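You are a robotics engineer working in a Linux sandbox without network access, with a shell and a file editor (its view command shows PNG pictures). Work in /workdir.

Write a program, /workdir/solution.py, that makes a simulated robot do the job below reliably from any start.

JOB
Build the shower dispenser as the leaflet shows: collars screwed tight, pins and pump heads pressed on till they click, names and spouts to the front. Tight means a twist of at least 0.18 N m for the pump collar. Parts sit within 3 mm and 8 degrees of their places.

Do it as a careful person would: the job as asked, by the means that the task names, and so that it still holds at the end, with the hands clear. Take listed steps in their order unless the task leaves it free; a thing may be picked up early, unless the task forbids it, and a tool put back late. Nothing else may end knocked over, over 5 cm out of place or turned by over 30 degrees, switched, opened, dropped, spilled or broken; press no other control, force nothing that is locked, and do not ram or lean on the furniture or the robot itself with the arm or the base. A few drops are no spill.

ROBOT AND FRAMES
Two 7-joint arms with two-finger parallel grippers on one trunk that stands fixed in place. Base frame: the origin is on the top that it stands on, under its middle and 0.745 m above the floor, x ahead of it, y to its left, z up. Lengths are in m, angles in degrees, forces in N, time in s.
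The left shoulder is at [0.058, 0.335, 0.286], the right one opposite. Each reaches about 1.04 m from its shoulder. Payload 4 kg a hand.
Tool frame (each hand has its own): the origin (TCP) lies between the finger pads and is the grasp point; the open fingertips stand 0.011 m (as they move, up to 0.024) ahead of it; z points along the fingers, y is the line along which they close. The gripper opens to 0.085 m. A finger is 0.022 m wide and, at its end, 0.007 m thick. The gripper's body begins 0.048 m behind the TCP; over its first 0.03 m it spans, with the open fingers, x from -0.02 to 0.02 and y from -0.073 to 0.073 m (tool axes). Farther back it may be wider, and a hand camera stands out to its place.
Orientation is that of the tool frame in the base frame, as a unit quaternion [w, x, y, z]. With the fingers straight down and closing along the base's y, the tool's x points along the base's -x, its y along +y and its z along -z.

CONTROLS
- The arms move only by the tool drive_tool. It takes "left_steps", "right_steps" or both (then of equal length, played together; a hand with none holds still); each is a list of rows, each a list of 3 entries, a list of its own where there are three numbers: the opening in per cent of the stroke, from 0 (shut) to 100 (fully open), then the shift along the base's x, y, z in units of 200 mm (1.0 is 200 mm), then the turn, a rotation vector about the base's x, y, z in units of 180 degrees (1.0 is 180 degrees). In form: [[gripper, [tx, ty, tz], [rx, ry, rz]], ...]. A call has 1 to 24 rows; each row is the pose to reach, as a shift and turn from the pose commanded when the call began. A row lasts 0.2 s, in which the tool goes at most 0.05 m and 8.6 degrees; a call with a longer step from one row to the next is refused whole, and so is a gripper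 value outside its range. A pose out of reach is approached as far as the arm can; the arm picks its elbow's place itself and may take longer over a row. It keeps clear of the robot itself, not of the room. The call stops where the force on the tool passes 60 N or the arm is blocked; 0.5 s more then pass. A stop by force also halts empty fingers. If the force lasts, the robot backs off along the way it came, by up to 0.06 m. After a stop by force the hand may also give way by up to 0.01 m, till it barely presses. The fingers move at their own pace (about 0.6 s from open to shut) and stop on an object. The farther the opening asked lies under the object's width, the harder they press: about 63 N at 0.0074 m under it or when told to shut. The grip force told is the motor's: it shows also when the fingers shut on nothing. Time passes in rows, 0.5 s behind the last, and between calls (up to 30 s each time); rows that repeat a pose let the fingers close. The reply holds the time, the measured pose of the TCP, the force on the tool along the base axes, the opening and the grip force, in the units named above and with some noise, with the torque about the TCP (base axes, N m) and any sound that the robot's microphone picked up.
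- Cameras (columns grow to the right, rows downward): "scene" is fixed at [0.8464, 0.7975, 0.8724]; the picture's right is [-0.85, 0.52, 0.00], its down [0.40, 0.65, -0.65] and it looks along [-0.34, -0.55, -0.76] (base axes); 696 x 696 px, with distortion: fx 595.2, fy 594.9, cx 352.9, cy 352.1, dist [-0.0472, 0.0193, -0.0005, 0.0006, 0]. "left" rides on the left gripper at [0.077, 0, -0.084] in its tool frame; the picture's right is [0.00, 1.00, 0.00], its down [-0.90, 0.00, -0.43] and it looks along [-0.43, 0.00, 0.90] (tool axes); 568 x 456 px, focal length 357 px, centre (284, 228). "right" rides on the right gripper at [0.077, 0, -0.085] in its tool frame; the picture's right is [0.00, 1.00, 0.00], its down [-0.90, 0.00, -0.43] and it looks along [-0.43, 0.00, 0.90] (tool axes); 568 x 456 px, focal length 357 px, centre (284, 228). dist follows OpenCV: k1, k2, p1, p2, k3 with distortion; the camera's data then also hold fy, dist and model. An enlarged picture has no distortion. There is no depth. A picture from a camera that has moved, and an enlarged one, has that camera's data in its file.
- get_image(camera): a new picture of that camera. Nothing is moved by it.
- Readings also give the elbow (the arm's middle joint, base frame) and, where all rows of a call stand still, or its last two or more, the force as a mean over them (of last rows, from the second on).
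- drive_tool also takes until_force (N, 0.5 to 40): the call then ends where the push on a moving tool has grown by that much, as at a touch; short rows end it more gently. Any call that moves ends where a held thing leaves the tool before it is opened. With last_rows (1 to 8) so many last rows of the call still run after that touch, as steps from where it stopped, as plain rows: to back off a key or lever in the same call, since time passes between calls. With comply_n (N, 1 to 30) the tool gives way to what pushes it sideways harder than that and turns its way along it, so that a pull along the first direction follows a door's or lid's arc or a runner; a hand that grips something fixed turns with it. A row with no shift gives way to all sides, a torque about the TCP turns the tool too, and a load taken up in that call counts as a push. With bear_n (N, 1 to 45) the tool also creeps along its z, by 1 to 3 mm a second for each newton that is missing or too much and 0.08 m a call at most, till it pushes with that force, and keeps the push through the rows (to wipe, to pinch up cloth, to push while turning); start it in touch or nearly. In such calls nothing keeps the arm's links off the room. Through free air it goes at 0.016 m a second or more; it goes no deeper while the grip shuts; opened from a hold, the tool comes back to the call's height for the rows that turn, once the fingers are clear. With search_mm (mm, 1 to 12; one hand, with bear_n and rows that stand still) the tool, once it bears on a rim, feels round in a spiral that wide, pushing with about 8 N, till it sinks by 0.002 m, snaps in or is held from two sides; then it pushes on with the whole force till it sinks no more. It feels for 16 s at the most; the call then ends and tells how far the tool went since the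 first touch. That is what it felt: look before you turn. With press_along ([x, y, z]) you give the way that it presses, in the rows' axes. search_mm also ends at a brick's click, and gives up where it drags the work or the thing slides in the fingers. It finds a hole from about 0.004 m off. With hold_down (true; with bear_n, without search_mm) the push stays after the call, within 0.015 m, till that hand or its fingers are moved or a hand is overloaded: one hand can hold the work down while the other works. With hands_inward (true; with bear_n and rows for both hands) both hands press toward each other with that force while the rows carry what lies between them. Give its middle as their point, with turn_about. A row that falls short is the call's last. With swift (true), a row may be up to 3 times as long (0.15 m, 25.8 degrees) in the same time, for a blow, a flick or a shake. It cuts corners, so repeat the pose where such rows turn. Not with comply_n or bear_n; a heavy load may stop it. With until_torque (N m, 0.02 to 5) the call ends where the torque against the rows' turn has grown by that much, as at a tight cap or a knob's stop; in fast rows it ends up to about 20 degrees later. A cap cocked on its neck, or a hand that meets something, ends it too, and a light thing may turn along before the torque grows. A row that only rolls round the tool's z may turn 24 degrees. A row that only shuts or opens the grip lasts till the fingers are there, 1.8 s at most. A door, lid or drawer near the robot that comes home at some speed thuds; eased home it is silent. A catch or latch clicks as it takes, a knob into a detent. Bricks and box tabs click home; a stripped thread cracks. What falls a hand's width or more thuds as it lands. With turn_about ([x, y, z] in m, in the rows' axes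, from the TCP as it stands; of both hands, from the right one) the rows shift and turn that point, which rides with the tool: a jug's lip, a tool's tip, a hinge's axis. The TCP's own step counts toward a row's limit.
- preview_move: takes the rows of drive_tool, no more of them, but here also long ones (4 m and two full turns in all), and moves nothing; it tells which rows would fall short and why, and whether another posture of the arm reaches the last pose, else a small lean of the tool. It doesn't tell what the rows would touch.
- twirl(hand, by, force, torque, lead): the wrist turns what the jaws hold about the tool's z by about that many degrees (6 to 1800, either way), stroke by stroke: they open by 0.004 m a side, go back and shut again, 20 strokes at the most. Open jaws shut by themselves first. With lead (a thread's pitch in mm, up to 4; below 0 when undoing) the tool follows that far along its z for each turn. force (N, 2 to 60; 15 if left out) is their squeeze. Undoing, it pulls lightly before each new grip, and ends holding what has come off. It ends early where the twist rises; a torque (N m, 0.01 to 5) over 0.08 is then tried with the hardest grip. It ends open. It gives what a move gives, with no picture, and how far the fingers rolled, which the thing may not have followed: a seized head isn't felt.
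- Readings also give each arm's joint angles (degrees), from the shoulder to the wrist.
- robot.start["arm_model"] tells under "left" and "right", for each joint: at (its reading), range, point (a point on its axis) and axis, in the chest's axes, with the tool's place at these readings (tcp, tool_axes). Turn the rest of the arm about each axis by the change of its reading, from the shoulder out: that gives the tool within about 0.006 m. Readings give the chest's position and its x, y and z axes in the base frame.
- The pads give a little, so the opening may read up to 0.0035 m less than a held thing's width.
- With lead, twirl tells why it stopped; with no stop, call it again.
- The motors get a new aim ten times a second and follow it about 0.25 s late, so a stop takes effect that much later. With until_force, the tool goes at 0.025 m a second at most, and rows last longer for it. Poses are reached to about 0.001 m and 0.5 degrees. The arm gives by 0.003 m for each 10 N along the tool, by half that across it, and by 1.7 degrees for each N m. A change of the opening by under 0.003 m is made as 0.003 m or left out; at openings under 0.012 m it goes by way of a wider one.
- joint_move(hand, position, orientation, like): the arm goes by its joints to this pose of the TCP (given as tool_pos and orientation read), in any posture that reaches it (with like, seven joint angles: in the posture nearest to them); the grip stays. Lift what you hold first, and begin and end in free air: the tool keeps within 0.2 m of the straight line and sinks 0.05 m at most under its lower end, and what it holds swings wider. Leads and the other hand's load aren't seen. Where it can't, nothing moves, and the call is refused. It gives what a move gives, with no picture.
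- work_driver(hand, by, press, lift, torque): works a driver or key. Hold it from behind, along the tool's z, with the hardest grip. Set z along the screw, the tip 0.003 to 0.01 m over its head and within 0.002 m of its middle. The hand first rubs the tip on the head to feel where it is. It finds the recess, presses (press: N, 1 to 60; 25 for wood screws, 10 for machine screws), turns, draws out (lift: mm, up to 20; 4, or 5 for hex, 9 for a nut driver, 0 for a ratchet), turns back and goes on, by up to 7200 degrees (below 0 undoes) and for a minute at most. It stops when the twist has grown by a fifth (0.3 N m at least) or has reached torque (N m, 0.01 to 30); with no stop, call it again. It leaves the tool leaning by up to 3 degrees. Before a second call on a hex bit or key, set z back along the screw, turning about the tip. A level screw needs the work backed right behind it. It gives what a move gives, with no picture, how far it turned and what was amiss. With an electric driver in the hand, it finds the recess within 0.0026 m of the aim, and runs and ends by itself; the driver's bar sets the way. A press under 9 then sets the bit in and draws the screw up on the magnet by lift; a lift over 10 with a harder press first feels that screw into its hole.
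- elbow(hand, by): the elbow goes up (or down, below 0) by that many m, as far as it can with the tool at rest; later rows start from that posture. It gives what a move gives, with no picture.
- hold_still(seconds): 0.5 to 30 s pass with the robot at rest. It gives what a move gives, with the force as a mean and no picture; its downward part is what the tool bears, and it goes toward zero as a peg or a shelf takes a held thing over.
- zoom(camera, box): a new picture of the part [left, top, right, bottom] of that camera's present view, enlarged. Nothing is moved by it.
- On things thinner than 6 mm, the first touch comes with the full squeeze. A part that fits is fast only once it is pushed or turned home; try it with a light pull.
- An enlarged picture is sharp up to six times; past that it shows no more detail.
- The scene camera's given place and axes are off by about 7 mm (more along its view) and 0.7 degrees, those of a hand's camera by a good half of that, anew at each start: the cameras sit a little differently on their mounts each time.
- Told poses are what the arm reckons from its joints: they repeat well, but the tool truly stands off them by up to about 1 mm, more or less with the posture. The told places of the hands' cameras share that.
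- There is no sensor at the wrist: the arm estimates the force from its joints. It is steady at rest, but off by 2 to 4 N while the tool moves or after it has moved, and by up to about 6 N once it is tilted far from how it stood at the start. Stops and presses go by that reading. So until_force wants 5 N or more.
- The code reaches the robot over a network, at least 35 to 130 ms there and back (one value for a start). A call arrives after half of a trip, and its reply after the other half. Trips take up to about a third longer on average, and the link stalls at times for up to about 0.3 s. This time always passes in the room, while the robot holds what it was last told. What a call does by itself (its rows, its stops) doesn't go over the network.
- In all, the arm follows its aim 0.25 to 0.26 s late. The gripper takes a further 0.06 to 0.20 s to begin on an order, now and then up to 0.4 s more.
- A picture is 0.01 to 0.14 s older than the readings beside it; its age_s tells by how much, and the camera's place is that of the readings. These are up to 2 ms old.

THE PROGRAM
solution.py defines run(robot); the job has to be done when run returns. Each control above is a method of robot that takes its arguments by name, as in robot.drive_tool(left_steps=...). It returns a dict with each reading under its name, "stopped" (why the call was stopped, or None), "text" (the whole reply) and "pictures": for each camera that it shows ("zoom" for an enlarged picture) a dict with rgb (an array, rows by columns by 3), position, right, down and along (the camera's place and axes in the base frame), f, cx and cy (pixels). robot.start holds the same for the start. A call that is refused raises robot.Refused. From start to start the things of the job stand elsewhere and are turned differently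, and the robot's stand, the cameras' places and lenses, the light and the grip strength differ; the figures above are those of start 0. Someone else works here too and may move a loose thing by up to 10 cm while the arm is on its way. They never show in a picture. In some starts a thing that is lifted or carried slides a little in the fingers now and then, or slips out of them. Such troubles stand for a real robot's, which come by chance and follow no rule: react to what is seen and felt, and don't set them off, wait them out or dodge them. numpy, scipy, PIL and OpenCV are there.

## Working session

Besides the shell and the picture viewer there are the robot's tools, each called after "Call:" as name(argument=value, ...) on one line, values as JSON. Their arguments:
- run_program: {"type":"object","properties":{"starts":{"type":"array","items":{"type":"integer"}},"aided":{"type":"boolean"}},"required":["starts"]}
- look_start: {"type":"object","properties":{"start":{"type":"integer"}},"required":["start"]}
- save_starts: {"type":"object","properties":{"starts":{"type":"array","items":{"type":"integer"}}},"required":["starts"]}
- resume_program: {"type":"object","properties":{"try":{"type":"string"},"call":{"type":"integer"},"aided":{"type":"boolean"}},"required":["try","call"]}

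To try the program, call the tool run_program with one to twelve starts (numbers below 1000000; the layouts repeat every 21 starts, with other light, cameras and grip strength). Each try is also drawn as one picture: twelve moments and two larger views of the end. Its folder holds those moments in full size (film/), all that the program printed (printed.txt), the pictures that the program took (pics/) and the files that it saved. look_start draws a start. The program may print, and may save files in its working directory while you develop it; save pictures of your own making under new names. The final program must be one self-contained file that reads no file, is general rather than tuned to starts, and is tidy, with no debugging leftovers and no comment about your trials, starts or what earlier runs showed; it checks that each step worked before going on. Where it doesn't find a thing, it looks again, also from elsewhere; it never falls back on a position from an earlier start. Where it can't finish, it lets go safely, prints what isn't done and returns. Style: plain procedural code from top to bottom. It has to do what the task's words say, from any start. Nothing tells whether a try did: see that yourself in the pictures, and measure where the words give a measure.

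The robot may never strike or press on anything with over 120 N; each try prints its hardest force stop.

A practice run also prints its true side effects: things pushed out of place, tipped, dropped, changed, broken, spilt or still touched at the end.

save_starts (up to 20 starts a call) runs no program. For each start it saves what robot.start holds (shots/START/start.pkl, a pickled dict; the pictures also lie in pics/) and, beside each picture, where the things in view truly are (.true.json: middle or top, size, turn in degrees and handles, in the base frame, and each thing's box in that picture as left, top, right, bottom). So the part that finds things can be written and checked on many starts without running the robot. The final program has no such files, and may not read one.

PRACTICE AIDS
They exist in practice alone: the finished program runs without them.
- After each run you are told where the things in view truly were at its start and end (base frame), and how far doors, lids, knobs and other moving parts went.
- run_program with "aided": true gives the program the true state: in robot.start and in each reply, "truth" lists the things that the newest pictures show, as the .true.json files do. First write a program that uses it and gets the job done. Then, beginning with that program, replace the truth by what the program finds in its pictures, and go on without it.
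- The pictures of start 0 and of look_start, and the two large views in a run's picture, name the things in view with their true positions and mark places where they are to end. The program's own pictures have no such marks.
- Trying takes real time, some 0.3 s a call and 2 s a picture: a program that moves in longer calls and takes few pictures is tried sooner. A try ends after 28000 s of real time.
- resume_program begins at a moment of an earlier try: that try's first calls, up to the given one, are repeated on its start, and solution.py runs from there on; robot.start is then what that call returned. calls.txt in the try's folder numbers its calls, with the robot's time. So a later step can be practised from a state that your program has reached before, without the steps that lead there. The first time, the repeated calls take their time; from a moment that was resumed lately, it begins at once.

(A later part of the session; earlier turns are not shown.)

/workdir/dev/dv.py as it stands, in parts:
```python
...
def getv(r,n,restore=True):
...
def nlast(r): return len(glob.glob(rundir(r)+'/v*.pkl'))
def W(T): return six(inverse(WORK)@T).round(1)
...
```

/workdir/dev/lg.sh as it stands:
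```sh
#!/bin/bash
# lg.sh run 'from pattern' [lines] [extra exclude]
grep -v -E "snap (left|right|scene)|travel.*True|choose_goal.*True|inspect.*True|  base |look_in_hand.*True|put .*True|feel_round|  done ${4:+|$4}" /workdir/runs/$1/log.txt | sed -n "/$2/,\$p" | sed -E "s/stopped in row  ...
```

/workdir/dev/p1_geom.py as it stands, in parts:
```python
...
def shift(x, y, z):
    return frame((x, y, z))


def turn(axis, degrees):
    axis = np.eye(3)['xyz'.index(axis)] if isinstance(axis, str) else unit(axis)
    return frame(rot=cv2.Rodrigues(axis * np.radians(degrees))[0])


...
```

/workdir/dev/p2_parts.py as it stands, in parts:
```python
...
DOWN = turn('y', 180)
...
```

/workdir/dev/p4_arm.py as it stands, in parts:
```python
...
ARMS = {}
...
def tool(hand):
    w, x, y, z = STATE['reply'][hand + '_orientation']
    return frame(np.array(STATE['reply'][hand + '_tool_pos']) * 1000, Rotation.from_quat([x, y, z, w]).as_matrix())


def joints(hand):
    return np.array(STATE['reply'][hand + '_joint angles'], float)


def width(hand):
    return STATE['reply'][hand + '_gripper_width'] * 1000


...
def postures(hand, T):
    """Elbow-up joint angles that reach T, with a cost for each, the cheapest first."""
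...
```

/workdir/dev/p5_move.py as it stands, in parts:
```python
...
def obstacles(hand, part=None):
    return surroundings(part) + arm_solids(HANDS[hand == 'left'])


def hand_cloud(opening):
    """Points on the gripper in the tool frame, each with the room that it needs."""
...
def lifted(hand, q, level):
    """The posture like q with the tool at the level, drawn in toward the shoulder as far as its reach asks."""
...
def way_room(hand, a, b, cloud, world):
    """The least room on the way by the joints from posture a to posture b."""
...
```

```bash
cd /workdir && cat dev/x0.py dev/dv.py dev/ov.py dev/tp.py dev/sub.py dev/mkres.py dev/x2.py
```

```text
import pickle as _pk,time as _tm,sys as _sys,traceback as _tb
import warnings;warnings.filterwarnings('ignore')
np.set_printoptions(precision=2,suppress=True,linewidth=170)
_LOG=open('log.txt','w');_TXT=open('texts.txt','w');_N=dict(calls=0,pic=0,depth=0)
def six(T): return np.r_[T[:3,3],Rotation.from_matrix(T[:3,:3]).as_euler('xyz',degrees=True)]
def log(*a): print('%4d %6.1f'%(_N['calls'],STATE['reply']['time_s']),' '*_N['depth'],*a,file=_LOG,flush=True)
def _s(v):
    if isinstance(v,dict) and 'by_holder' in v: return 'way%d'%[i for k in KINDS.values() for i,w in enumerate(k['rests']) if w is v][0]
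    if isinstance(v,dict) and 'index' in v: return 'leg'
    if isinstance(v,dict): return v.get('name') or ('{'+','.join('%s:%s'%(k,_s(x)) for k,x in v.items() if k not in('body','holder','solids'))+'}' if 'P' not in v else 'body')
    if isinstance(v,np.ndarray) and v.shape==(4,4): return 'W'+str(six(inverse(WORK)@v).round(1))
    if isinstance(v,np.ndarray) and v.size>12: return 'arr%s'%(v.shape,)
    if isinstance(v,list) and len(v)>5: return 'list'
    if isinstance(v,(tuple,list)): return '('+','.join(_s(x) for x in v[:6])+')'
    if isinstance(v,float): return '%.2f'%v
    return str(v)
def _trace(name):
    f=globals()[name]
    def g(*a,**k):
        t=_tm.process_time();_N['depth']+=1
        try: r=f(*a,**k)
        finally: _N['depth']-=1
        log(name,' '.join(_s(x) for x in a),'->',_s(r),'cpu%.1f'%(_tm.process_time()-t));return r
    globals()[name]=g
_command=command
def _track(old,new,name):
    h=STATE['busy'];Tn=tool(h);To=_N.get('tool',Tn);_N['tool']=Tn;w=width(h)
    for t in new:
        c=np.array(t['centre'])*1000;same=[o for o in old if o['name']==t['name']]
        if not same or any(np.linalg.norm(np.array(o['centre'])*1000-c)<1.8 and abs(o['tilt']-t['tilt'])<3 for o in same): continue
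        gone=[o for o in same if not any(n['name']==t['name'] and np.linalg.norm(np.array(o['centre'])-n['centre'])<.0018 and abs(o['tilt']-n['tilt'])<3 for n in new)]
        if not gone: continue
        o=min(gone,key=lambda o:np.linalg.norm(np.array(o['centre'])*1000-c));b=np.array(o['centre'])*1000
        rel=apply(inverse(Tn),c)-apply(inverse(To),b)
        if np.linalg.norm(rel)<2 and np.linalg.norm(Tn[:3,3]-c)<100: continue
        if name=='zoom' and np.linalg.norm(b-c)>110: continue
        log('MOVED',name,t['name'],apply(inverse(WORK),b).round(),'->',apply(inverse(WORK),c).round(),'tilt',o['tilt'],t['tilt'],'yaw',o['yaw'],t['yaw'],'in tool',rel.round(),'dist %.0f'%np.linalg.norm(Tn[:3,3]-c))
def command(name,**k):
    _N['calls']+=1
    try: r=_command(name,**k)
    except STATE['robot'].Refused as e: log('REFUSED',name,e);raise
    extra={a:b for a,b in r.items() if not a.startswith(('left_','right_','chest')) and a not in('text','pictures','time_s','truth') and b}
    h=STATE['busy']
    if name not in('zoom',): print(_N['calls'],name,{a:b for a,b in k.items() if 'steps' not in a},r['text'],file=_TXT,flush=True)
    extra={a:(b[:110] if isinstance(b,str) else b) for a,b in extra.items() if 'joints allow' not in a and 'so far' not in a and not a.startswith('stopped in')}
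    if extra and name!='zoom': log('##',name,extra,r[h+'_ft_force'],r[h+'_gripper_width'],r[h+'_gripper_force'])
    if r.get('truth'): _track(_N.get('truth') or [],r['truth'],name);_N['truth']=r['truth']
    return r
_snap=snap
def snap(*a):
    v=_snap(*a);_N['pic']+=1;v['id']=_N['pic']
    _pk.dump(dict(view={k:x for k,x in v.items() if k not in('soft','rgb','like')},jpg=cv2.imencode('.jpg',v['rgb'],[1,96,cv2.IMWRITE_JPEG_SAMPLING_FACTOR,cv2.IMWRITE_JPEG_SAMPLING_FACTOR_444])[1],call=_N['calls'],truth=_N.get('truth'),state=_state(),reply={k:x for k,x in STATE['reply'].items() if k!='pictures'}),open('v%03d.pkl'%v['id'],'wb'))
    log('snap',v['name'],'#%d'%v['id'],'f%.0f'%v['f']);return v
def _state():
    return dict(EYES=dict(EYES),FIXED=dict(FIXED),WORK=WORK.copy(),ARMS={h:dict(a) for h,a in ARMS.items()},busy=STATE['busy'],LENSES={n:dict(l,rgb=l['rgb'].shape,soft=None) for n,l in LENSES.items()},parts=[dict({k:x for k,x in p.items() if k not in KINDS[p['kind']] and k not in('rest','onto')},rest=None if p['rest'] is None else [i for i,w in enumerate(p['rests']) if w is p['rest']]) for p in PARTS])
_N['truth']=None
def _parts():
    for p in PARTS: log(p['name'],_s(p['pose']),[i for i,w in enumerate(p['rests']) if w is p['rest']],p['done'])

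def restore(robot,blob):
    import base64,zlib
    s=_pk.loads(zlib.decompress(base64.b64decode(blob)))
    EYES.update(s['EYES']);FIXED.update(s['FIXED']);WORK[:]=s['WORK'];set_base(WORK.copy());ARMS.update(s['ARMS']);STATE.update(robot=robot,reply=robot.start,busy=s['busy'],steady=False,clicks=0)
    LENSES.update({n:dict(l,rgb=np.zeros(l['rgb'],'u1')) for n,l in s['LENSES'].items()});_N['calls']=s['call']
    PARTS[:]=kit();PARTS.extend(new_part('tube','tube','wood') for _ in s['parts'][len(PARTS):])
    for p,q in zip(PARTS,s['parts']): p.update({k:x for k,x in q.items() if k!='place'},rest=None if not q['rest'] else p['rests'][q['rest'][0]])
def P(name): return [p for p in PARTS if p['name'].startswith(name)][0]
def feel(h,tag=''):
    r=STATE['reply'];log('feel',tag,six(inverse(WORK)@tool(h))[:3],'aim',six(inverse(WORK)@ARMS[h]['aim'])[:3],r[h+'_ft_force'],r[h+'_moment'],r[h+'_gripper_width'],r[h+'_gripper_force'])
for _n in 'calibrate travel look_from find_workplace recognise seek survey inspect find take put look_in_hand choose_goal feel_round push_home press tighten come_upright get_ready'.split(): _trace(_n)
_plan=plan
def plan(p):
    t=_tm.process_time();l=_plan(p)
    log('plan',p['name'],l and (l['hand'],'%.1f'%l['cost'],l['opening'],_s(p['pose']@l['G']),_s(l['goal']['pose']@l['G']),'%.1f'%l['height'],bool(l['goal']['way'])),'cpu%.1f'%(_tm.process_time()-t));return l
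_sb=sight_base
def sight_base(*a):
    W=WORK.copy();_sb(*a);log('base',six(inverse(W)@WORK).round(1))
_fp=fit_part
def fit_part(p):
    if p is PARTS[0]: log(six(WORK),six(EYES['left']),six(EYES['right']));_parts()
    log('=====',p['name']);r=_fp(p);log('done' if r else 'FAILED',p['name'],_s(p['pose']));return r
_TR=dict(bottle='refill bottle',plate='name plate',pump='dosing pump',bar='locking bar',trough='drip trough',grid='drip grid',collar='pump collar',head='pump head')
_seen=set()
def _truth():
    for t in _N.get('truth') or []:
        c=np.array(t['centre'])*1000;mine=[p for p in PARTS if _TR.get(p['kind'])==t['name']]
        d=[np.linalg.norm(apply(p['pose'] if p['pose'] is not None else tool(STATE['busy'])@p['grip'],(p['body']['lo']+p['body']['hi'])/2)-c) for p in mine if p['pose'] is not None or p['grip'] is not None]
        key=(t['name'],tuple((c/8).round()))
        if min(d,default=99)>8 and key not in _seen and _N.get('ready'): _seen.add(key);log('TRUTH unknown',t['name'],apply(inverse(WORK),c).round(),t['yaw'],t['tilt'],'off %.0f'%min(d,default=99))
_snap2=snap
def snap(*a):
    v=_snap2(*a);_truth();return v
_gr=get_ready
def get_ready(r):
    x=_gr(r);_N['ready']=1;return x
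_run=run
def run(robot):
    try: _run(robot)
    except Exception: log(_tb.format_exc());raise
    finally: log('END cpu',_tm.process_time())
    snap('scene',around(BASE,WORK,30))
import itertools,numpy as np,cv2,pickle,glob,sys,time
from scipy.spatial.transform import Rotation
from PIL import Image
np.set_printoptions(precision=2,suppress=True,linewidth=170)
for _f in sorted(glob.glob('/workdir/dev/p[1-9]*.py')): exec(compile(open(_f).read(),_f,'exec'))
def load(d,n,ks=None):
    D=pickle.load(open(f'{d}/{n}.pkl','rb'))
    return [dict(as_view(p,D['hand']),r=D['r']) for k,p in enumerate(D['pics']) if ks is None or k in ks]
def draw(view,items,others=(),s=1):
    im=cv2.resize(view['rgb'],None,fx=s,fy=s,interpolation=cv2.INTER_CUBIC)
    for body,T in items:
        X,px,n,o,i=edge_points(view,body,T,others)
        for p,oo in zip((px+.5)*s-.5,o): cv2.circle(im,tuple(int(round(a*16)) for a in p),8,(255,255,0) if oo else (255,0,255),-1,cv2.LINE_8,4)
    return im
def mont(ims,cols,out='/workdir/m.png',scale=1):
    h=max(i.shape[0] for i in ims);w=max(i.shape[1] for i in ims)
    M=np.zeros((h*((len(ims)+cols-1)//cols),w*cols,3),'u1')
    for k,i in enumerate(ims): M[k//cols*h:k//cols*h+i.shape[0],k%cols*w:k%cols*w+i.shape[1]]=i
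    if scale!=1: M=cv2.resize(M,None,fx=scale,fy=scale,interpolation=cv2.INTER_AREA)
    Image.fromarray(M).save(out)
def six(T): return np.r_[T[:3,3],Rotation.from_matrix(T[:3,:3]).as_euler('xyz',degrees=True)]
def joint(items,reaches,eye='left',fixeye=False):
    """items: list of dict(views, make(params)->shape, par{}, free[], T, spread)"""
    for reach in reaches:
        n=6+sum(6+len(it.get('free',[])) for it in items);H=np.zeros((n,n));g=np.zeros(n);k=6;st=[]
        H[:6,:6]=np.diag(np.array([10,10,10,.02,.02,.02])**-2.)*(1e12 if fixeye else 1)
        for it in items:
            free=it.get('free',[]);par=it.get('par',{});b=it['make'](**par);T=it['T'];m=6+len(free);db=[]
            for f in free:
                for e in (.002,-.002):
                    b2=it['make'](**dict(par,**{f:par[f]+e}))
                    if len(b2['P'])==len(b['P']):break
                else: b2=b
                db.append((b2,e))
            ws=[]
            for v in it['views']:
                X,way,e,w,idx=edge_rows(v,b,T,reach,it.get('others',()))
                if not len(X):continue
                C=camera(v);wl=way@C[:3,:3]
                J=np.zeros((len(X),n));J[:,:6]=-np.c_[wl,np.cross(apply(inverse(C),X),wl)]
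                J[:,k:k+6]=np.c_[way,np.cross(X-T[:3,3],way)]
                for j,(b2,eps) in enumerate(db):
                    out=unit(X-apply(T,b['P'][idx]))
                    J[:,k+6+j]=((((b2['P']-b['P'])[idx]@T[:3,:3].T)+out*(b2['radius']-b['radius'])[idx,None])*way).sum(1)/eps
                ww=w/(.35+.5*reach)**2;H+=J.T@(J*ww[:,None]);g+=J.T@(ww*e);ws.append(np.c_[w,e])
            sp=np.array(it.get('spread',[5]*6),float);sp[3:]=np.radians(sp[3:])
            H[k:k+m,k:k+m]+=np.diag(np.r_[np.maximum(sp,1e-6),np.full(len(free),1.)]**-2);k+=m
            ws=np.vstack(ws);st.append((round(np.minimum(ws[:,0]*2.5,1).mean(),2).item(),round(np.sqrt((ws[:,0]*ws[:,1]**2).sum()/ws[:,0].sum()),3).item()))
        x=np.linalg.solve(H,g);sd=np.sqrt(np.diag(np.linalg.inv(H)));EYES[eye]=EYES.get(eye,np.eye(4))@nudge(np.eye(4),x[:6]);k=6
        for it in items:
            it['T']=nudge(it['T'],x[k:k+6]);k+=6;it['sd']={}
            for f in it.get('free',[]): it['par'][f]+=x[k];it['sd'][f]=sd[k];k+=1
    print('eye',six(EYES[eye]),st)
    for it in items: print('  ',it.get('name',''),six(it['T']),' '.join('%s=%.2f(%.2f)'%(f,it['par'][f],it['sd'][f]) for f in it.get('free',[])))
import warnings;warnings.filterwarnings('ignore')
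def rundir(r): return '/workdir/runs/'+r if isinstance(r,str) and not r.startswith('/') else r
def getv(r,n,restore=True):
    D=pickle.load(open('%s/v%03d.pkl'%(rundir(r),n),'rb'));rgb=cv2.imdecode(D['jpg'],1)
    v=dict(D['view'],rgb=rgb,like={},soft=cv2.GaussianBlur(np.sqrt(rgb.astype(np.float32)+12)*20,(0,0),0.8))
    if restore:
        s=D['state'];EYES.clear();EYES.update(s['EYES']);FIXED.clear();FIXED.update(s['FIXED']);WORK[:]=s['WORK'];ARMS.update(s['ARMS']);STATE.update(reply=D['reply'],busy=s['busy'])
        PARTS[:]=kit()
        PARTS.extend(new_part('tube','tube','wood') for _ in s['parts'][len(PARTS):])
        for p,q in zip(PARTS,s['parts']): p.update({k:x for k,x in q.items() if k not in('place',)},rest=None if q['rest'] is None or not q['rest'] else p['rests'][q['rest'][0]])
    return v
def nlast(r): return len(glob.glob(rundir(r)+'/v*.pkl'))
def W(T): return six(inverse(WORK)@T).round(1)
def P(name): return [p for p in PARTS if p['name'].startswith(name)][0]
def log(*a): print(*a)
def _s(T): return W(T)
# ov.py run:view,view ... [cN] [raw] [sX] -> montage with the known parts drawn (state as of the NEXT view if there is one)
exec(open('/workdir/dev/dv.py').read())
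ims=[];raw='raw' in sys.argv;cols=int(([a[1:] for a in sys.argv if a[0]=='c' and a[1:].isdigit()]+[3])[0]);sc=float(([a[1:] for a in sys.argv if a[0]=='s' and a[1].isdigit()]+[1])[0])
for a in sys.argv[1:]:
    if ':' not in a: continue
    r,ks=a.split(':')
    for k in ks.split(','):
        k=int(k);k=k if k>0 else nlast(r)+k+1
        v=getv(r,k)
        if k<nlast(r): getv(r,k+1)
        items=[(p['body'],p['pose']) for p in PARTS if p['pose'] is not None]+[(BASE,WORK)]+[(p['body'],v['tool']@p['grip']) for p in PARTS if p['grip'] is not None and 'tool' in v]
        im=v['rgb'].copy() if raw else draw(v,items,[x for x in standing()])
        cv2.putText(im,'%s #%d'%(r[-7:],k),(4,14),0,.45,(255,0,0),1);ims.append(im)
mont(ims,min(cols,len(ims)),scale=sc)
exec(open('/workdir/dev/dv.py').read())
for r in sys.argv[1:]:
    getv(r,nlast(r));print('==',r)
    for p in PARTS:
        if p['pose'] is None or p['place'] is None: continue
        for leg_no in range(4):
            t=time.time();leg=plan(p)
            if not leg: print(p['name'],'NO PLAN',W(p['pose']),'%.1fs'%(time.time()-t));break
            a=p['pose']@leg['G'];b=leg['goal']['pose']@leg['G']
            f=lambda T:'%s lean%2.0f x%4.0f'%(W(T)[:3].round(),angle(T[:3,2],[0,0,-1]),heading((inverse(WORK)@T)[:,0]))
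            print('%-14s'%p['name'][:14],leg['hand'][0],'c%.1f'%leg['cost'],'open',leg['opening'],f(a),'->',f(b),'h%.1f'%leg['height'],'STOP' if leg['goal']['way'] else '','%.1fs'%(time.time()-t))
            STATE['busy']=leg['hand'];p.update(pose=leg['goal']['pose'],rest=leg['goal']['way'])
            if not leg['goal']['way']: break
        p.update(pose=WORK@p['place'],rest=None)
def sub(f,a,b):
    f='/workdir/dev/'+f;s=open(f).read(); assert s.count(a)==1,(f,a,s.count(a)); open(f,'w').write(s.replace(a,b))
def between_(f,a,b,new):
    f='/workdir/dev/'+f;s=open(f).read();i=s.index(a);j=s.index(b,i) if b else len(s);open(f,'w').write(s[:i]+new+s[j:])
"""mkres.py run view -> dev/xs.py with the state at the hold_still before that view; prints the call to resume at"""
exec(open('/workdir/dev/dv.py').read())
import base64,zlib,json
r,k=sys.argv[1],int(sys.argv[2]);D=pickle.load(open('%s/v%03d.pkl'%(rundir(r),k),'rb'));s=D['state']
if 'LENSES' not in s:
    s['LENSES']={}
    for n in('scene','left','right'):
        p=json.load(open('%s/pics/000_%s.json'%(rundir(r),n)));p['rgb']=np.array(Image.open('%s/pics/000_%s.png'%(rundir(r),n)))[...,:3]
        l=as_view(p,n);s['LENSES'][n]=dict(l,rgb=l['rgb'].shape,soft=None)
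calls=[l.split() for l in open(rundir(r)+'/calls.txt')];calls={int(c[0]):c[3] for c in calls if c[0].isdigit()}
c=D['call']
while calls[c]=='zoom': c-=1
s['call']=c;print('resume at',r,c,calls[c])
open('/workdir/dev/xs.py','w').write('BLOB=%r\n'%base64.b64encode(zlib.compress(pickle.dumps(s),9)).decode())
def tail(): log(' | '.join(l for l in STATE['reply']['text'].split('\n') if not l.startswith(('left_','right_','chest','time_s'))))
def run(robot):
    restore(robot,BLOB);h='left'
    part=P('pump of the green');leg=dict(hand=h,across=12,goal=min(goals_at(part,WORK@part['place']),key=lambda g:gap(g['pose'],tool(h)@part['grip'])[1]))
    put(part,leg);measure(part,h)
    for c in('orange','blue'):
        part=P('pump of the '+c);leg=come_over(part);take(part,leg);put(part,leg);measure(part,h)
    part=P('collar of the green');leg=come_over(part);take(part,leg)
    T=leg['goal']['pose']@inverse(part['grip']);travel(h,raised(T,76),part);err=sight_place(part,h);T=err@leg['goal']['pose']@inverse(part['grip'])
    log(_s(T),_s(part['grip']))
    glide(h,raised(T,52),12);glide(h,raised(T,0),4,until_force=7);feel(h)
    drive(h,[ARMS[h]['aim']]*2,bear_n=8,search_mm=3);feel(h);tail()
    ARMS[h]['aim']=tool(h);snap(h,around(part['body'],WORK@part['place'],20))
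    for k in range(6):
        r=command('twirl',hand=h,by=360,force=15,torque=0.25,lead=3);feel(h);tail();ARMS[h]['aim']=tool(h)
        snap(h,around(part['body'],WORK@part['place'],20))
        if r['stopped']: break
    ARMS[h]['opening']=width(h);back_off(h);part['grip']=None;put_down(part,None,WORK@part['place']);measure(part,h)
    part=P('head of the green');leg=come_over(part);take(part,leg)
    T=leg['goal']['pose']@inverse(part['grip']);travel(h,raised(T,45),part);err=sight_place(part,h);T=err@leg['goal']['pose']@inverse(part['grip'])
    log(_s(T),_s(part['grip']))
    glide(h,raised(T,16),12);feel(h)
    for z in list(range(12,-35,-2)):
        s=glide(h,raised(T,z),3);feel(h,z)
        if s or STATE['reply'][h+'_ft_force'][2]>45 or STATE['reply'].get('heard'): break
    glide(h,tool(h));feel(h)
    let_go(h,26);part['grip']=None;put_down(part,None,WORK@part['place']);measure(part,h)
    park(h);snap('scene',around(BASE,WORK,30))
```

```bash
cd /workdir && dev/lg.sh 018_start1 '===== blue name' 30; echo; dev/lg.sh 018_start3 '===== blue name' 30; echo; grep -h -E "MOVED|TRUTH" runs/018_start*/log.txt | cut -c1-170 | wc -l; for s in 0 1 2 3 4 5 7 8 10 11 12 13; do echo "-- $s"; grep -h -E "MOVED|TRUTH" runs/018_start$s/log.txt | sed -E 's/  +/ /g' | cut -c1-150 | head -8; done
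```

```text
 180 248.5 ===== blue name plate
 180 248.5 plan blue name plate ('left', '4.3', 21.0, 'W[ 171.7 -258.6 44.7 180. -0.1 -90. ]', 'W[ 30. 62. 56.9 180. 0. -90. ]', '1.7', False)
 181 251.1 travel right W[-307.1 -859.7 418.7 180. -0.1 -70. ] -> False
 181 251.1 plan blue name plate ('left', '3.6', 21.0, 'W[ 171.7 -258.6 44.7 -180. 0.1 90. ]', 'W[ 30. 62. 56.9 180. 0. 90. ]', '1.7', False)
 181 251.1 travel right W[-307.1 -859.7 418.7 180. -0.1 -70. ] -> False
 181 251.1 plan blue name plate ('left', '4.3', 21.0, 'W[ 171.7 -251.6 44.7 180. -0.1 -90. ]', 'W[ 30.1 69. 56.9 180. 0. -90. ]', '1.7', False)
 181 251.1 travel right W[-307.1 -859.7 418.7 180. -0.1 -70. ] -> False
 181 251.1 plan blue name plate ('left', '4.6', 21.0, 'W[ 171.7 -251.6 44.7 -180. 0.1 90. ]', 'W[ 30.1 69. 56.9 180. 0. 90. ]', '1.7', False)
 181 251.1 travel right W[-307.1 -859.7 418.7 180. -0.1 -70. ] -> False
 181 251.1 plan blue name plate ('left', '4.6', 21.0, 'W[ 171.7 -258.6 46.2 180. -0.1 -90. ]', 'W[ 30.1 62. 58.4 180. 0. -90. ]', '0.0', False)
 181 251.1 travel right W[-307.1 -859.7 418.7 180. -0.1 -70. ] -> False
 181 251.1 plan blue name plate ('left', '4.8', 21.0, 'W[ 171.7 -265.6 44.7 180. -0.1 -90. ]', 'W[ 30. 55. 56.9 180. 0. -90. ]', '1.7', False)
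 181 251.1 travel right W[-307.1 -859.7 418.7 180. -0.1 -70. ] -> False
 181 251.1 travel right W[-307.1 -859.7 418.7 180. -0.1 -70. ] -> False
 181 251.1 END cpu 69.71

 169 237.9 ===== blue name plate
 169 237.9 plan blue name plate ('left', '4.4', 21.0, 'W[ 171.2 -258.8 45.1 -179.9 -0. -90.2]', 'W[ 30. 62. 56.9 -180. 0. -90. ]', '1.7', False)
 170 240.8 travel right W[-308.7 -859.7 418.4 180. -0. -70. ] -> False
 170 240.8 plan blue name plate ('left', '3.6', 21.0, 'W[ 171.2 -258.8 45.1 179.9 0. 89.8]', 'W[ 30. 62. 56.9 180. 0. 90. ]', '1.7', False)
 170 240.8 travel right W[-308.7 -859.7 418.4 180. -0. -70. ] -> False
 170 240.8 plan blue name plate ('left', '4.4', 21.0, 'W[ 171.3 -251.8 45.1 -179.9 -0. -90.2]', 'W[ 30.1 69. 56.9 -180. 0. -90. ]', '1.7', False)
 170 240.8 travel right W[-308.7 -859.7 418.4 180. -0. -70. ] -> False
 170 240.8 plan blue name plate ('left', '4.5', 21.0, 'W[ 171.3 -251.8 45.1 179.9 0. 89.8]', 'W[ 30.1 69. 56.9 180. 0. 90. ]', '1.7', False)
 170 240.8 travel right W[-308.7 -859.7 418.4 180. -0. -70. ] -> False
 170 240.8 plan blue name plate ('left', '4.8', 21.0, 'W[ 171.2 -258.8 46.6 -179.9 -0. -90.2]', 'W[ 30. 62. 58.4 -180. 0. -90. ]', '0.0', False)
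 170 240.8 travel right W[-308.7 -859.7 418.4 180. -0. -70. ] -> False
 170 240.8 plan blue name plate ('left', '4.9', 21.0, 'W[ 171.2 -258.8 46.6 179.9 0. 89.8]', 'W[ 30. 62. 58.4 180. 0. 90. ]', '0.0', False)
 170 240.8 travel right W[-308.7 -859.7 418.4 180. -0. -70. ] -> False
 170 240.8 travel right W[-308.7 -859.7 418.4 180. -0. -70. ] -> False
 170 240.8 END cpu 68.91

59
-- 0
 64 114.1 MOVED drive_tool drip trough [ 30. -258. 33.] -> [ 63. -271. 8.] tilt 0 0 yaw 90.0 87.0 in tool [ 13. -33. 101.] dist 128
 68 119.9 TRUTH unknown drip trough [ 63. -271. 8.] 87.0 0 off 99
 117 186.9 MOVED drive_tool drip grid [60. -2. 25.] -> [60. -2. 20.] tilt 1 0 yaw -90.0 -90.0 in tool [-0. -0. 5.] dist 36
 139 215.8 TRUTH unknown name plate [ 169. -339. 14.] 90.0 0 off 81
 159 245.7 MOVED drive_tool name plate [ 30. -63. 29.] -> [ 30. -63. 27.] tilt 0 0 yaw 90.0 90.0 in tool [-0. 0. 2.] dist 31
 186 277.4 MOVED drive_tool name plate [30. -1. 29.] -> [30. -0. 27.] tilt 0 0 yaw 90.0 90.0 in tool [-1. -0. 2.] dist 32
 214 311.2 MOVED drive_tool name plate [30. 62. 29.] -> [30. 61. 27.] tilt 1 0 yaw 90.0 90.0 in tool [ 1. -0. 2.] dist 32
 270 395.1 MOVED joint_move refill bottle [ -11. -462. 203.] -> [ 60. -393. 22.] tilt 90 79 yaw -21.0 37.0 in tool [-130. -76. 129.] dist 209
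-- 1
 87 139.2 MOVED drive_tool drip grid [ 106. -260. 11.] -> [ 17. -264. 11.] tilt 0 0 yaw 90.0 71.0 in tool [ 4. 89. -40.] dist 106
 95 148.0 TRUTH unknown drip grid [ 17. -264. 11.] 71.0 0 off 89
 172 242.7 MOVED drive_tool name plate [31. -0. 29.] -> [31. -1. 27.] tilt 0 0 yaw 90.0 90.0 in tool [-1. -0. 2.] dist 32
-- 2
 78 122.9 MOVED drive_tool drip trough [61. -1. 18.] -> [61. -1. 14.] tilt 0 0 yaw 45.0 45.0 in tool [ 0. -1. 4.] dist 37
 106 155.3 MOVED drive_tool drip grid [60. -2. 24.] -> [62. -1. 20.] tilt 0 0 yaw 45.0 45.0 in tool [1. 1. 5.] dist 35
 160 218.4 MOVED drive_tool name plate [30. -0. 29.] -> [30. -2. 27.] tilt 1 0 yaw 45.0 45.0 in tool [-1. -0. 2.] dist 32
 188 250.0 MOVED drive_tool name plate [30. 62. 29.] -> [30. 61. 27.] tilt 1 0 yaw 45.0 45.0 in tool [-2. 0. 2.] dist 31
-- 3
 59 106.7 MOVED drive_tool drip grid [ 102. -279. 11.] -> [ 92. -214. 11.] tilt 0 0 yaw 101.0 101.0 in tool [-65. 8. -40.] dist 111
 68 117.6 TRUTH unknown drip grid [ 92. -214. 11.] 101.0 0 off 68
 72 122.7 MOVED drive_tool drip trough [62. -1. 17.] -> [62. -1. 14.] tilt 1 0 yaw 90.0 90.0 in tool [0. 1. 3.] dist 69
-- 4
 340 551.7 TRUTH unknown dosing pump [-34. 175. 66.] 45.0 0 off 164
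 340 551.7 TRUTH unknown dosing pump [-34. 258. 66.] 45.0 0 off 82
 382 600.0 MOVED drive_tool drip grid [60. 0. 25.] -> [60. 0. 20.] tilt 0 0 yaw 45.0 45.0 in tool [-0. -0. 5.] dist 35
 425 644.6 TRUTH unknown name plate [ 171. -175. 15.] 45.0 0 off 83
-- 5
 231 418.0 TRUTH unknown dosing pump [-36. 257. 66.] 45.0 0 off 82
 273 467.2 MOVED drive_tool drip grid [60. 1. 24.] -> [60. 1. 19.] tilt 0 0 yaw 45.0 45.0 in tool [0. 0. 5.] dist 37
 301 500.5 MOVED drive_tool name plate [ 29. -62. 29.] -> [ 29. -63. 26.] tilt 0 0 yaw 45.0 45.0 in tool [-1. -1. 3.] dist 32
 328 529.9 MOVED drive_tool name plate [28. -0. 29.] -> [28. -0. 26.] tilt 0 0 yaw 45.0 45.0 in tool [ 0. -0. 3.] dist 33
 356 560.6 MOVED drive_tool name plate [29. 62. 29.] -> [29. 62. 26.] tilt 0 0 yaw 45.0 45.0 in tool [-0. -0. 3.] dist 32
-- 7
 159 311.2 MOVED joint_move drip trough [ 59. -386. 144.] -> [ 60. -0. 141.] tilt 0 3 yaw 2.0 -90.0 in tool [ 1. -0. 4.] dist 36
 194 353.4 MOVED drive_tool drip grid [60. -2. 25.] -> [60. -2. 20.] tilt 0 0 yaw 90.0 90.0 in tool [-0. -0. 5.] dist 34
 223 393.0 MOVED drive_tool name plate [ 30. -61. 29.] -> [ 30. -62. 27.] tilt 0 0 yaw 89.0 90.0 in tool [-1. 0. 2.] dist 32
 250 422.3 MOVED drive_tool name plate [30. -0. 29.] -> [30. -0. 27.] tilt 1 0 yaw 90.0 90.0 in tool [ 0. -0. 2.] dist 32
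-- 8
 378 609.9 TRUTH unknown dosing pump [-36. 175. 66.] 45.0 0 off 165
 378 609.9 TRUTH unknown refill bottle [ -81. -382. 52.] 46.0 0 off 112
 378 609.9 TRUTH unknown dosing pump [-36. 257. 66.] 45.0 0 off 83
 421 670.0 MOVED drive_tool drip grid [59. -1. 25.] -> [60. -0. 20.] tilt 0 0 yaw 45.0 45.0 in tool [1. 1. 5.] dist 36
 449 703.0 MOVED drive_tool name plate [ 30. -63. 30.] -> [ 29. -64. 27.] tilt 0 0 yaw 45.0 45.0 in tool [-1. -1. 3.] dist 32
 477 751.3 MOVED drive_tool name plate [30. -1. 29.] -> [30. -1. 27.] tilt 1 1 yaw 45.0 45.0 in tool [-1. -1. 2.] dist 32
 478 752.5 MOVED drive_tool name plate [30. -1. 27.] -> [30. -1. 27.] tilt 1 5 yaw 45.0 45.0 in tool [ 1. -3. 17.] dist 49
 500 780.5 TRUTH unknown name plate [ 170. -258. 16.] 45.0 0 off 242
-- 10
 266 455.6 TRUTH unknown dosing pump [-35. 176. 66.] 45.0 0 off 164
 266 455.6 TRUTH unknown dosing pump [-35. 258. 66.] 45.0 0 off 82
 309 518.1 MOVED drive_tool drip grid [59. 1. 24.] -> [59. 1. 20.] tilt 0 0 yaw 45.0 45.0 in tool [0. 0. 4.] dist 35
 337 552.4 MOVED drive_tool name plate [ 30. -62. 30.] -> [ 31. -63. 27.] tilt 0 0 yaw 45.0 45.0 in tool [-1. 1. 2.] dist 32
 363 581.6 MOVED drive_tool name plate [30. 0. 29.] -> [30. -1. 27.] tilt 1 1 yaw 45.0 45.0 in tool [-1. -1. 2.] dist 32
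 578 831.2 TRUTH unknown dosing pump [-33. 339. 66.] 45.0 0 off 99
-- 11
 161 276.7 TRUTH unknown dosing pump [-35. 258. 66.] 45.0 0 off 82
 196 323.4 MOVED joint_move drip grid [ 105. -260. 75.] -> [61. 1. 72.] tilt 0 3 yaw 45.0 45.0 in tool [1. 0. 2.] dist 33
 203 330.7 MOVED drive_tool drip grid [61. -0. 22.] -> [61. -1. 20.] tilt 2 0 yaw 45.0 45.0 in tool [-0. -0. 2.] dist 35
 231 365.3 MOVED drive_tool name plate [ 29. -62. 30.] -> [ 30. -63. 27.] tilt 0 0 yaw 46.0 45.0 in tool [-1. 1. 3.] dist 32
 258 397.1 MOVED drive_tool name plate [30. -1. 29.] -> [30. -1. 27.] tilt 1 0 yaw 46.0 46.0 in tool [-0. -0. 2.] dist 32
-- 12
 264 461.7 TRUTH unknown dosing pump [-35. 175. 66.] 45.0 0 off 160
 264 461.7 TRUTH unknown dosing pump [-35. 257. 66.] 45.0 0 off 78
 309 517.7 MOVED drive_tool drip grid [60. 2. 25.] -> [60. 2. 20.] tilt 0 0 yaw 45.0 45.0 in tool [-0. -0. 6.] dist 36
-- 13
 320 535.7 TRUTH unknown dosing pump [-36. 257. 66.] 45.0 0 off 80
 362 585.6 MOVED drive_tool drip grid [60. 1. 25.] -> [59. 0. 20.] tilt 1 0 yaw 45.0 45.0 in tool [-1. -1. 6.] dist 36
 390 620.0 MOVED drive_tool name plate [ 30. -61. 29.] -> [ 30. -62. 27.] tilt 0 0 yaw 44.0 44.0 in tool [-1. -1. 2.] dist 32
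```

```bash
cd /workdir && dev/lg.sh 018_start1 '===== orange name' 14; cat > dev/d1.py <<'E'
exec(open('/workdir/dev/dv.py').read())
r='018_start1';v=getv(r,nlast(r))
hand='right';print(joints(hand),W(tool(hand)),joints('left'),W(tool('left')))
world=obstacles(hand);start=joints(hand);cloud=hand_cloud(width(hand))[::3]
shoulder = ARMS[hand]['shoulder']
T = shift(shoulder[0], shoulder[1], 430) @ turn('z', 70 * np.sign(shoulder[1])) @ shift(340, 0, 0) @ turn('z', 180) @ DOWN
options, costs = postures(hand, T)
options = options[np.argsort(costs + np.abs(options - start).max(1) / 150)][:4]
for level in (180,220,270,330,400,480):
  for end in options[:2]:
    a, b = lifted(hand, start, level), lifted(hand, end, level)
    print(level,a.round(),b.round(),way_room(hand,a,b,cloud,world),way_room(hand, start, a, cloud, world),way_room(hand, b, end, cloud, world))
E
python dev/d1.py
```

```text
 154 220.6 ===== orange name plate
 154 220.6 plan orange name plate ('right', '3.2', 21.0, 'W[ 171.8 -176.4 44.8 -180. 0.1 90. ]', 'W[ 30. 0. 56.9 180. 0. 90. ]', '1.7', False)
 160 226.9 plan orange name plate ('right', '3.2', 21.0, 'W[ 170.4 -174.7 44.8 -179.9 0.1 90. ]', 'W[ 30. 0. 56.9 180. 0. 90. ]', '1.7', False)
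 165 234.6 take orange name plate leg -> True
 171 241.4 short 1.70
 172 242.7 MOVED drive_tool name plate [31. -0. 29.] -> [31. -1. 27.] tilt 0 0 yaw 90.0 90.0 in tool [-1. -0. 2.] dist 32
 178 247.5 ## drive_tool {'right hand out of reach, approached as far as the arm can': 'row 2 (row 2: joint 4 at its end (1 is at the shoulder); short
 180 248.5 measured W[29.5 -1.1 11. -0.8 0.5 -0.2] 0.97
 180 248.5 ===== blue name plate
 180 248.5 plan blue name plate ('left', '4.3', 21.0, 'W[ 171.7 -258.6 44.7 180. -0.1 -90. ]', 'W[ 30. 62. 56.9 180. 0. -90. ]', '1.7', False)
 181 251.1 travel right W[-307.1 -859.7 418.7 180. -0.1 -70. ] -> False
 181 251.1 plan blue name plate ('left', '3.6', 21.0, 'W[ 171.7 -258.6 44.7 -180. 0.1 90. ]', 'W[ 30. 62. 56.9 180. 0. 90. ]', '1.7', False)
 181 251.1 travel right W[-307.1 -859.7 418.7 180. -0.1 -70. ] -> False
 181 251.1 plan blue name plate ('left', '4.3', 21.0, 'W[ 171.7 -251.6 44.7 180. -0.1 -90. ]', 'W[ 30.1 69. 56.9 180. 0. -90. ]', '1.7', False)
[ 48.4  75.7   1.9   2.   -2.2 101.7  41.6] [ 50.7  -2.  134.1 179.9  -0.5  90. ] [-13.9   4.6  62.7  81.4  -4.   96.6   6.1] [-307.8  439.1  416.7 -179.9    0.3   70.1]
180 [49. 65.  2. 19. -2. 95. 42.] [-11.   5.  66.  82.  -4.  96.   7.] 22.06655594028385 -100.0 25.0
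180 [49. 65.  2. 19. -2. 95. 42.] [-70.   4.   0.  80.  -0.  96.   0.] 22.054141316921303 -100.0 25.0
220 [49. 62.  2. 19. -2. 98. 42.] [-11.   5.  66.  82.  -4.  96.   7.] 22.064588125021075 -100.0 25.0
220 [49. 62.  2. 19. -2. 98. 42.] [-70.   4.   0.  80.  -0.  96.   0.] 22.05164328886221 -100.0 25.0
270 [ 49.  58.   1.  19.  -2. 102.  42.] [-11.   5.  66.  82.  -4.  96.   7.] 22.053039977988078 -100.0 25.0
270 [ 49.  58.   1.  19.  -2. 102.  42.] [-70.   4.   0.  80.  -0.  96.   0.] 22.049970041849022 -100.0 25.0
330 [ 49.  52.   1.  19.  -2. 107.  42.] [-11.   5.  66.  82.  -4.  96.   7.] 22.05619510208801 -100.0 25.0
330 [ 49.  52.   1.  19.  -2. 107.  42.] [-70.   4.   0.  80.  -0.  96.   0.] 22.054212907716988 -100.0 25.0
400 [ 49.  46.   2.  20.  -2. 114.  42.] [-11.   5.  66.  82.  -4.  96.   7.] 22.08848447253139 -100.0 25.0
400 [ 49.  46.   2.  20.  -2. 114.  42.] [-70.   4.   0.  80.  -0.  96.   0.] 22.08848447253139 -100.0 25.0
480 [ 49.  37.   3.  21.  -2. 122.  42.] [-14.   7.  67.  71.  -7. 106.  10.] -100.0 -100.0 25.0
480 [ 49.  37.   3.  21.  -2. 122.  42.] [-70.   5.   0.  69.  -0. 106.   0.] -100.0 -100.0 25.0
```

```bash
cd /workdir && sed -E 's/ of the / /g; s/  +/ /g; s/([0-9]\.[0-9][0-9])[0-9]+/\1/g' runs/018_start10/log.txt | grep -v -E "snap |recognise" | cut -c1-140 | sed -n '1,140p' | awk '{print}' | grep -v "seek.*False cpu0\.[0-3]" | head -110
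```

```text
 3 10.6 travel left W[ 176.3 649.5 430. -180. 0. 70. ] -> True cpu0.0
 12 17.6 calibrate left -> True cpu0.7
 13 27.3 travel right W[ 176.3 -649.5 430. 180. 0. -70. ] -> True cpu0.0
 22 34.4 calibrate right -> True cpu0.6
 26 40.5 travel left W[ 11.8 70.8 223.2 158.3 -24.5 -6. ] -> True cpu0.0
 26 40.5 look_from [448.3 61.08 57.93] 300 0 -> left cpu0.1
 28 41.6 find_workplace -> True cpu1.8
 29 46.3 travel left W[-569.6 225.6 418. 180. 0. 114.9] -> True cpu0.0
 32 47.5 seek green bottle scene arr(28, 3) -> True cpu1.2
 33 47.5 seek orange bottle scene arr(28, 3) -> True cpu1.1
 34 47.5 seek blue bottle scene arr(28, 3) -> True cpu1.1
 35 47.5 seek drip grid scene arr(28, 3) -> True cpu3.3
 36 47.5 seek drip trough scene arr(28, 3) -> True cpu2.9
 42 47.5 seek pump green bottle scene arr(28, 3) -> True cpu7.4
 47 47.5 seek pump orange bottle scene arr(28, 3) -> False cpu7.1
 52 47.5 seek pump blue bottle scene arr(28, 3) -> False cpu7.4
 53 47.5 seek locking bar scene arr(28, 3) -> True cpu2.4
 54 47.5 seek head green bottle scene arr(28, 3) -> True cpu5.1
 55 47.5 seek head orange bottle scene arr(28, 3) -> True cpu4.9
 59 47.5 seek head blue bottle scene arr(28, 3) -> True cpu14.1
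 60 47.5 seek collar green bottle scene arr(28, 3) -> True cpu1.3
 61 47.5 seek collar orange bottle scene arr(28, 3) -> True cpu1.4
 62 47.5 seek collar blue bottle scene arr(28, 3) -> True cpu1.5
 63 47.5 seek first pin scene arr(28, 3) -> True cpu0.5
 64 47.5 seek second pin scene arr(28, 3) -> True cpu0.4
 65 47.5 seek green name plate scene arr(28, 3) -> True cpu1.3
 66 47.5 seek orange name plate scene arr(28, 3) -> True cpu1.3
 67 47.5 seek blue name plate scene arr(28, 3) -> True cpu1.3
 71 47.5 seek pump orange bottle scene arr(62, 3) -> False cpu8.8
 75 47.5 seek pump blue bottle scene arr(62, 3) -> False cpu9.0
 75 47.5 survey list -> None cpu84.6
 81 47.5 seek pump orange bottle scene arr(28, 3) -> False cpu7.9
 84 47.5 seek pump orange bottle scene arr(62, 3) -> False cpu8.4
 84 47.5 survey (pump orange bottle) -> None cpu16.4
 85 156.3 travel left W[ 42.5 97.8 253.9 158. -23.9 -5.8] -> True cpu0.0
 85 156.3 look_from [456.02 52.36 12. ] 380 0 -> left cpu0.2
 90 157.3 seek pump orange bottle left arr(28, 3) 0.72 -> False cpu4.9
 94 157.3 seek pump orange bottle left arr(62, 3) 0.72 -> False cpu3.8
 95 169.0 travel left W[ 92.4 -161.6 253.9 158. -23.9 -35.8] -> True cpu0.0
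 95 169.0 look_from [ 279.58 -124.76 12. ] 380 0 -> left cpu0.2
 101 170.1 seek pump orange bottle left arr(28, 3) 0.72 -> False cpu3.9
 104 170.1 seek pump orange bottle left arr(62, 3) 0.72 -> False cpu5.1
 105 182.9 travel left W[-38.4 292.4 253.9 158. -23.9 54.2] -> True cpu0.0
 105 182.9 look_from [632.46 229.47 12. ] 380 0 -> left cpu0.1
 108 184.0 seek pump orange bottle left arr(28, 3) 0.72 -> False cpu3.1
 108 184.0 seek pump orange bottle left arr(62, 3) 0.72 -> False cpu2.3
 109 193.9 travel left W[ 92.4 -391.6 253.9 158. -23.9 -35.8] -> True cpu0.0
 109 193.9 look_from [ 117.26 -287.7 12. ] 380 0 -> left cpu0.1
 116 195.0 seek pump orange bottle left arr(28, 3) 0.72 -> False cpu5.0
 118 195.0 seek pump orange bottle left arr(62, 3) 0.72 -> False cpu4.8
 119 209.3 travel left W[-47.8 472.5 253.9 158. -23.9 84.2] -> True cpu0.1
 119 209.3 look_from [794.78 392.42 12. ] 380 0 -> left cpu0.1
 124 210.4 seek pump orange bottle left arr(28, 3) 0.72 -> False cpu4.6
 128 210.4 seek pump orange bottle left arr(62, 3) 0.72 -> False cpu6.6
 129 225.9 travel left W[ 18.4 8.5 270.2 180. -25.5 -15.1] -> True cpu0.0
 129 225.9 look_from [456.02 52.36 12. ] 380 4 -> left cpu0.2
 133 227.0 seek pump orange bottle left arr(28, 3) 0.62 -> False cpu4.1
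 136 227.0 seek pump orange bottle left arr(62, 3) 0.62 -> False cpu3.2
 137 237.6 travel left W[ 41.6 -218.4 270.2 180. -25.5 -75.1] -> True cpu0.0
 137 237.6 look_from [ 279.58 -124.76 12. ] 380 4 -> left cpu0.2
 142 238.7 seek pump orange bottle left arr(28, 3) 0.62 -> False cpu4.0
 144 238.7 seek pump orange bottle left arr(62, 3) 0.62 -> False cpu4.8
 145 253.9 travel left W[-47.8 242.5 253.9 158. -23.9 84.2] -> True cpu0.0
 145 253.9 look_from [632.46 229.47 12. ] 380 4 -> left cpu0.2
 149 255.0 seek pump orange bottle left arr(28, 3) 0.62 -> False cpu3.3
 150 255.0 seek pump orange bottle left arr(62, 3) 0.62 -> False cpu3.3
 151 265.7 travel left W[ 58.9 -321.8 221.4 142.2 -20.6 0.2] -> True cpu0.0
 151 265.7 look_from [ 117.26 -287.7 12. ] 380 4 -> left cpu0.2
 156 266.8 seek pump orange bottle left arr(28, 3) 0.62 -> False cpu3.4
 157 266.8 seek pump orange bottle left arr(62, 3) 0.62 -> False cpu3.3
 158 277.8 travel left W[ 18.4 471.6 270.2 180. -25.5 14.9] -> True cpu0.0
 158 277.8 look_from [794.78 392.42 12. ] 380 4 -> left cpu0.1
 163 278.8 seek pump orange bottle left arr(28, 3) 0.62 -> False cpu3.7
 167 278.8 seek pump orange bottle left arr(62, 3) 0.62 -> False cpu5.1
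 167 278.8 find pump orange bottle -> False cpu100.5
 168 291.5 travel left W[-569.6 225.6 418. 180. 0. 114.9] -> True cpu0.0
 174 292.6 seek pump blue bottle scene arr(28, 3) -> False cpu6.4
 177 292.6 seek pump blue bottle scene arr(62, 3) -> False cpu8.5
 177 292.6 survey (pump blue bottle) -> None cpu15.0
 178 311.8 travel left W[ 42.5 97.8 253.9 158. -23.9 -5.8] -> True cpu0.0
 178 311.8 look_from [456.02 52.36 12. ] 380 0 -> left cpu0.2
 184 312.9 seek pump blue bottle left arr(28, 3) 0.72 -> False cpu5.6
 187 312.9 seek pump blue bottle left arr(62, 3) 0.72 -> False cpu3.6
 188 325.0 travel left W[ 92.4 -161.6 253.9 158. -23.9 -35.8] -> True cpu0.0
 188 325.0 look_from [ 279.58 -124.76 12. ] 380 0 -> left cpu0.2
 194 326.1 seek pump blue bottle left arr(28, 3) 0.72 -> False cpu4.3
 197 326.1 seek pump blue bottle left arr(62, 3) 0.72 -> False cpu4.7
 198 338.9 travel left W[-38.4 292.4 253.9 158. -23.9 54.2] -> True cpu0.0
 198 338.9 look_from [632.46 229.47 12. ] 380 0 -> left cpu0.1
 201 340.0 seek pump blue bottle left arr(28, 3) 0.72 -> False cpu3.3
 201 340.0 seek pump blue bottle left arr(62, 3) 0.72 -> False cpu2.5
 202 350.2 travel left W[ 92.4 -391.6 253.9 158. -23.9 -35.8] -> True cpu0.0
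 202 350.2 look_from [ 117.26 -287.7 12. ] 380 0 -> left cpu0.1
 207 351.3 seek pump blue bottle left arr(28, 3) 0.72 -> False cpu3.7
 209 351.3 seek pump blue bottle left arr(62, 3) 0.72 -> False cpu4.6
 210 364.5 travel left W[-47.8 472.5 253.9 158. -23.9 84.2] -> True cpu0.0
 210 364.5 look_from [794.78 392.42 12. ] 380 0 -> left cpu0.1
 215 365.6 seek pump blue bottle left arr(28, 3) 0.72 -> False cpu3.8
 220 365.6 seek pump blue bottle left arr(62, 3) 0.72 -> False cpu6.4
 221 381.0 travel left W[ 18.4 8.5 270.2 180. -25.5 -15.1] -> True cpu0.0
 221 381.0 look_from [456.02 52.36 12. ] 380 4 -> left cpu0.1
 224 382.1 seek pump blue bottle left arr(28, 3) 0.62 -> False cpu3.1
 227 382.1 seek pump blue bottle left arr(62, 3) 0.62 -> False cpu3.8
 228 391.6 travel left W[ 41.6 -218.4 270.2 180. -25.5 -75.1] -> True cpu0.0
 228 391.6 look_from [ 279.58 -124.76 12. ] 380 4 -> left cpu0.1
 233 392.7 seek pump blue bottle left arr(28, 3) 0.62 -> False cpu4.2
 235 392.7 seek pump blue bottle left arr(62, 3) 0.62 -> False cpu4.5
 236 405.5 travel left W[ 18.4 241.6 270.2 180. -25.5 14.9] -> True cpu0.0
 236 405.5 look_from [632.46 229.47 12. ] 380 4 -> left cpu0.1
 239 406.6 seek pump blue bottle left arr(28, 3) 0.62 -> False cpu3.3
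```

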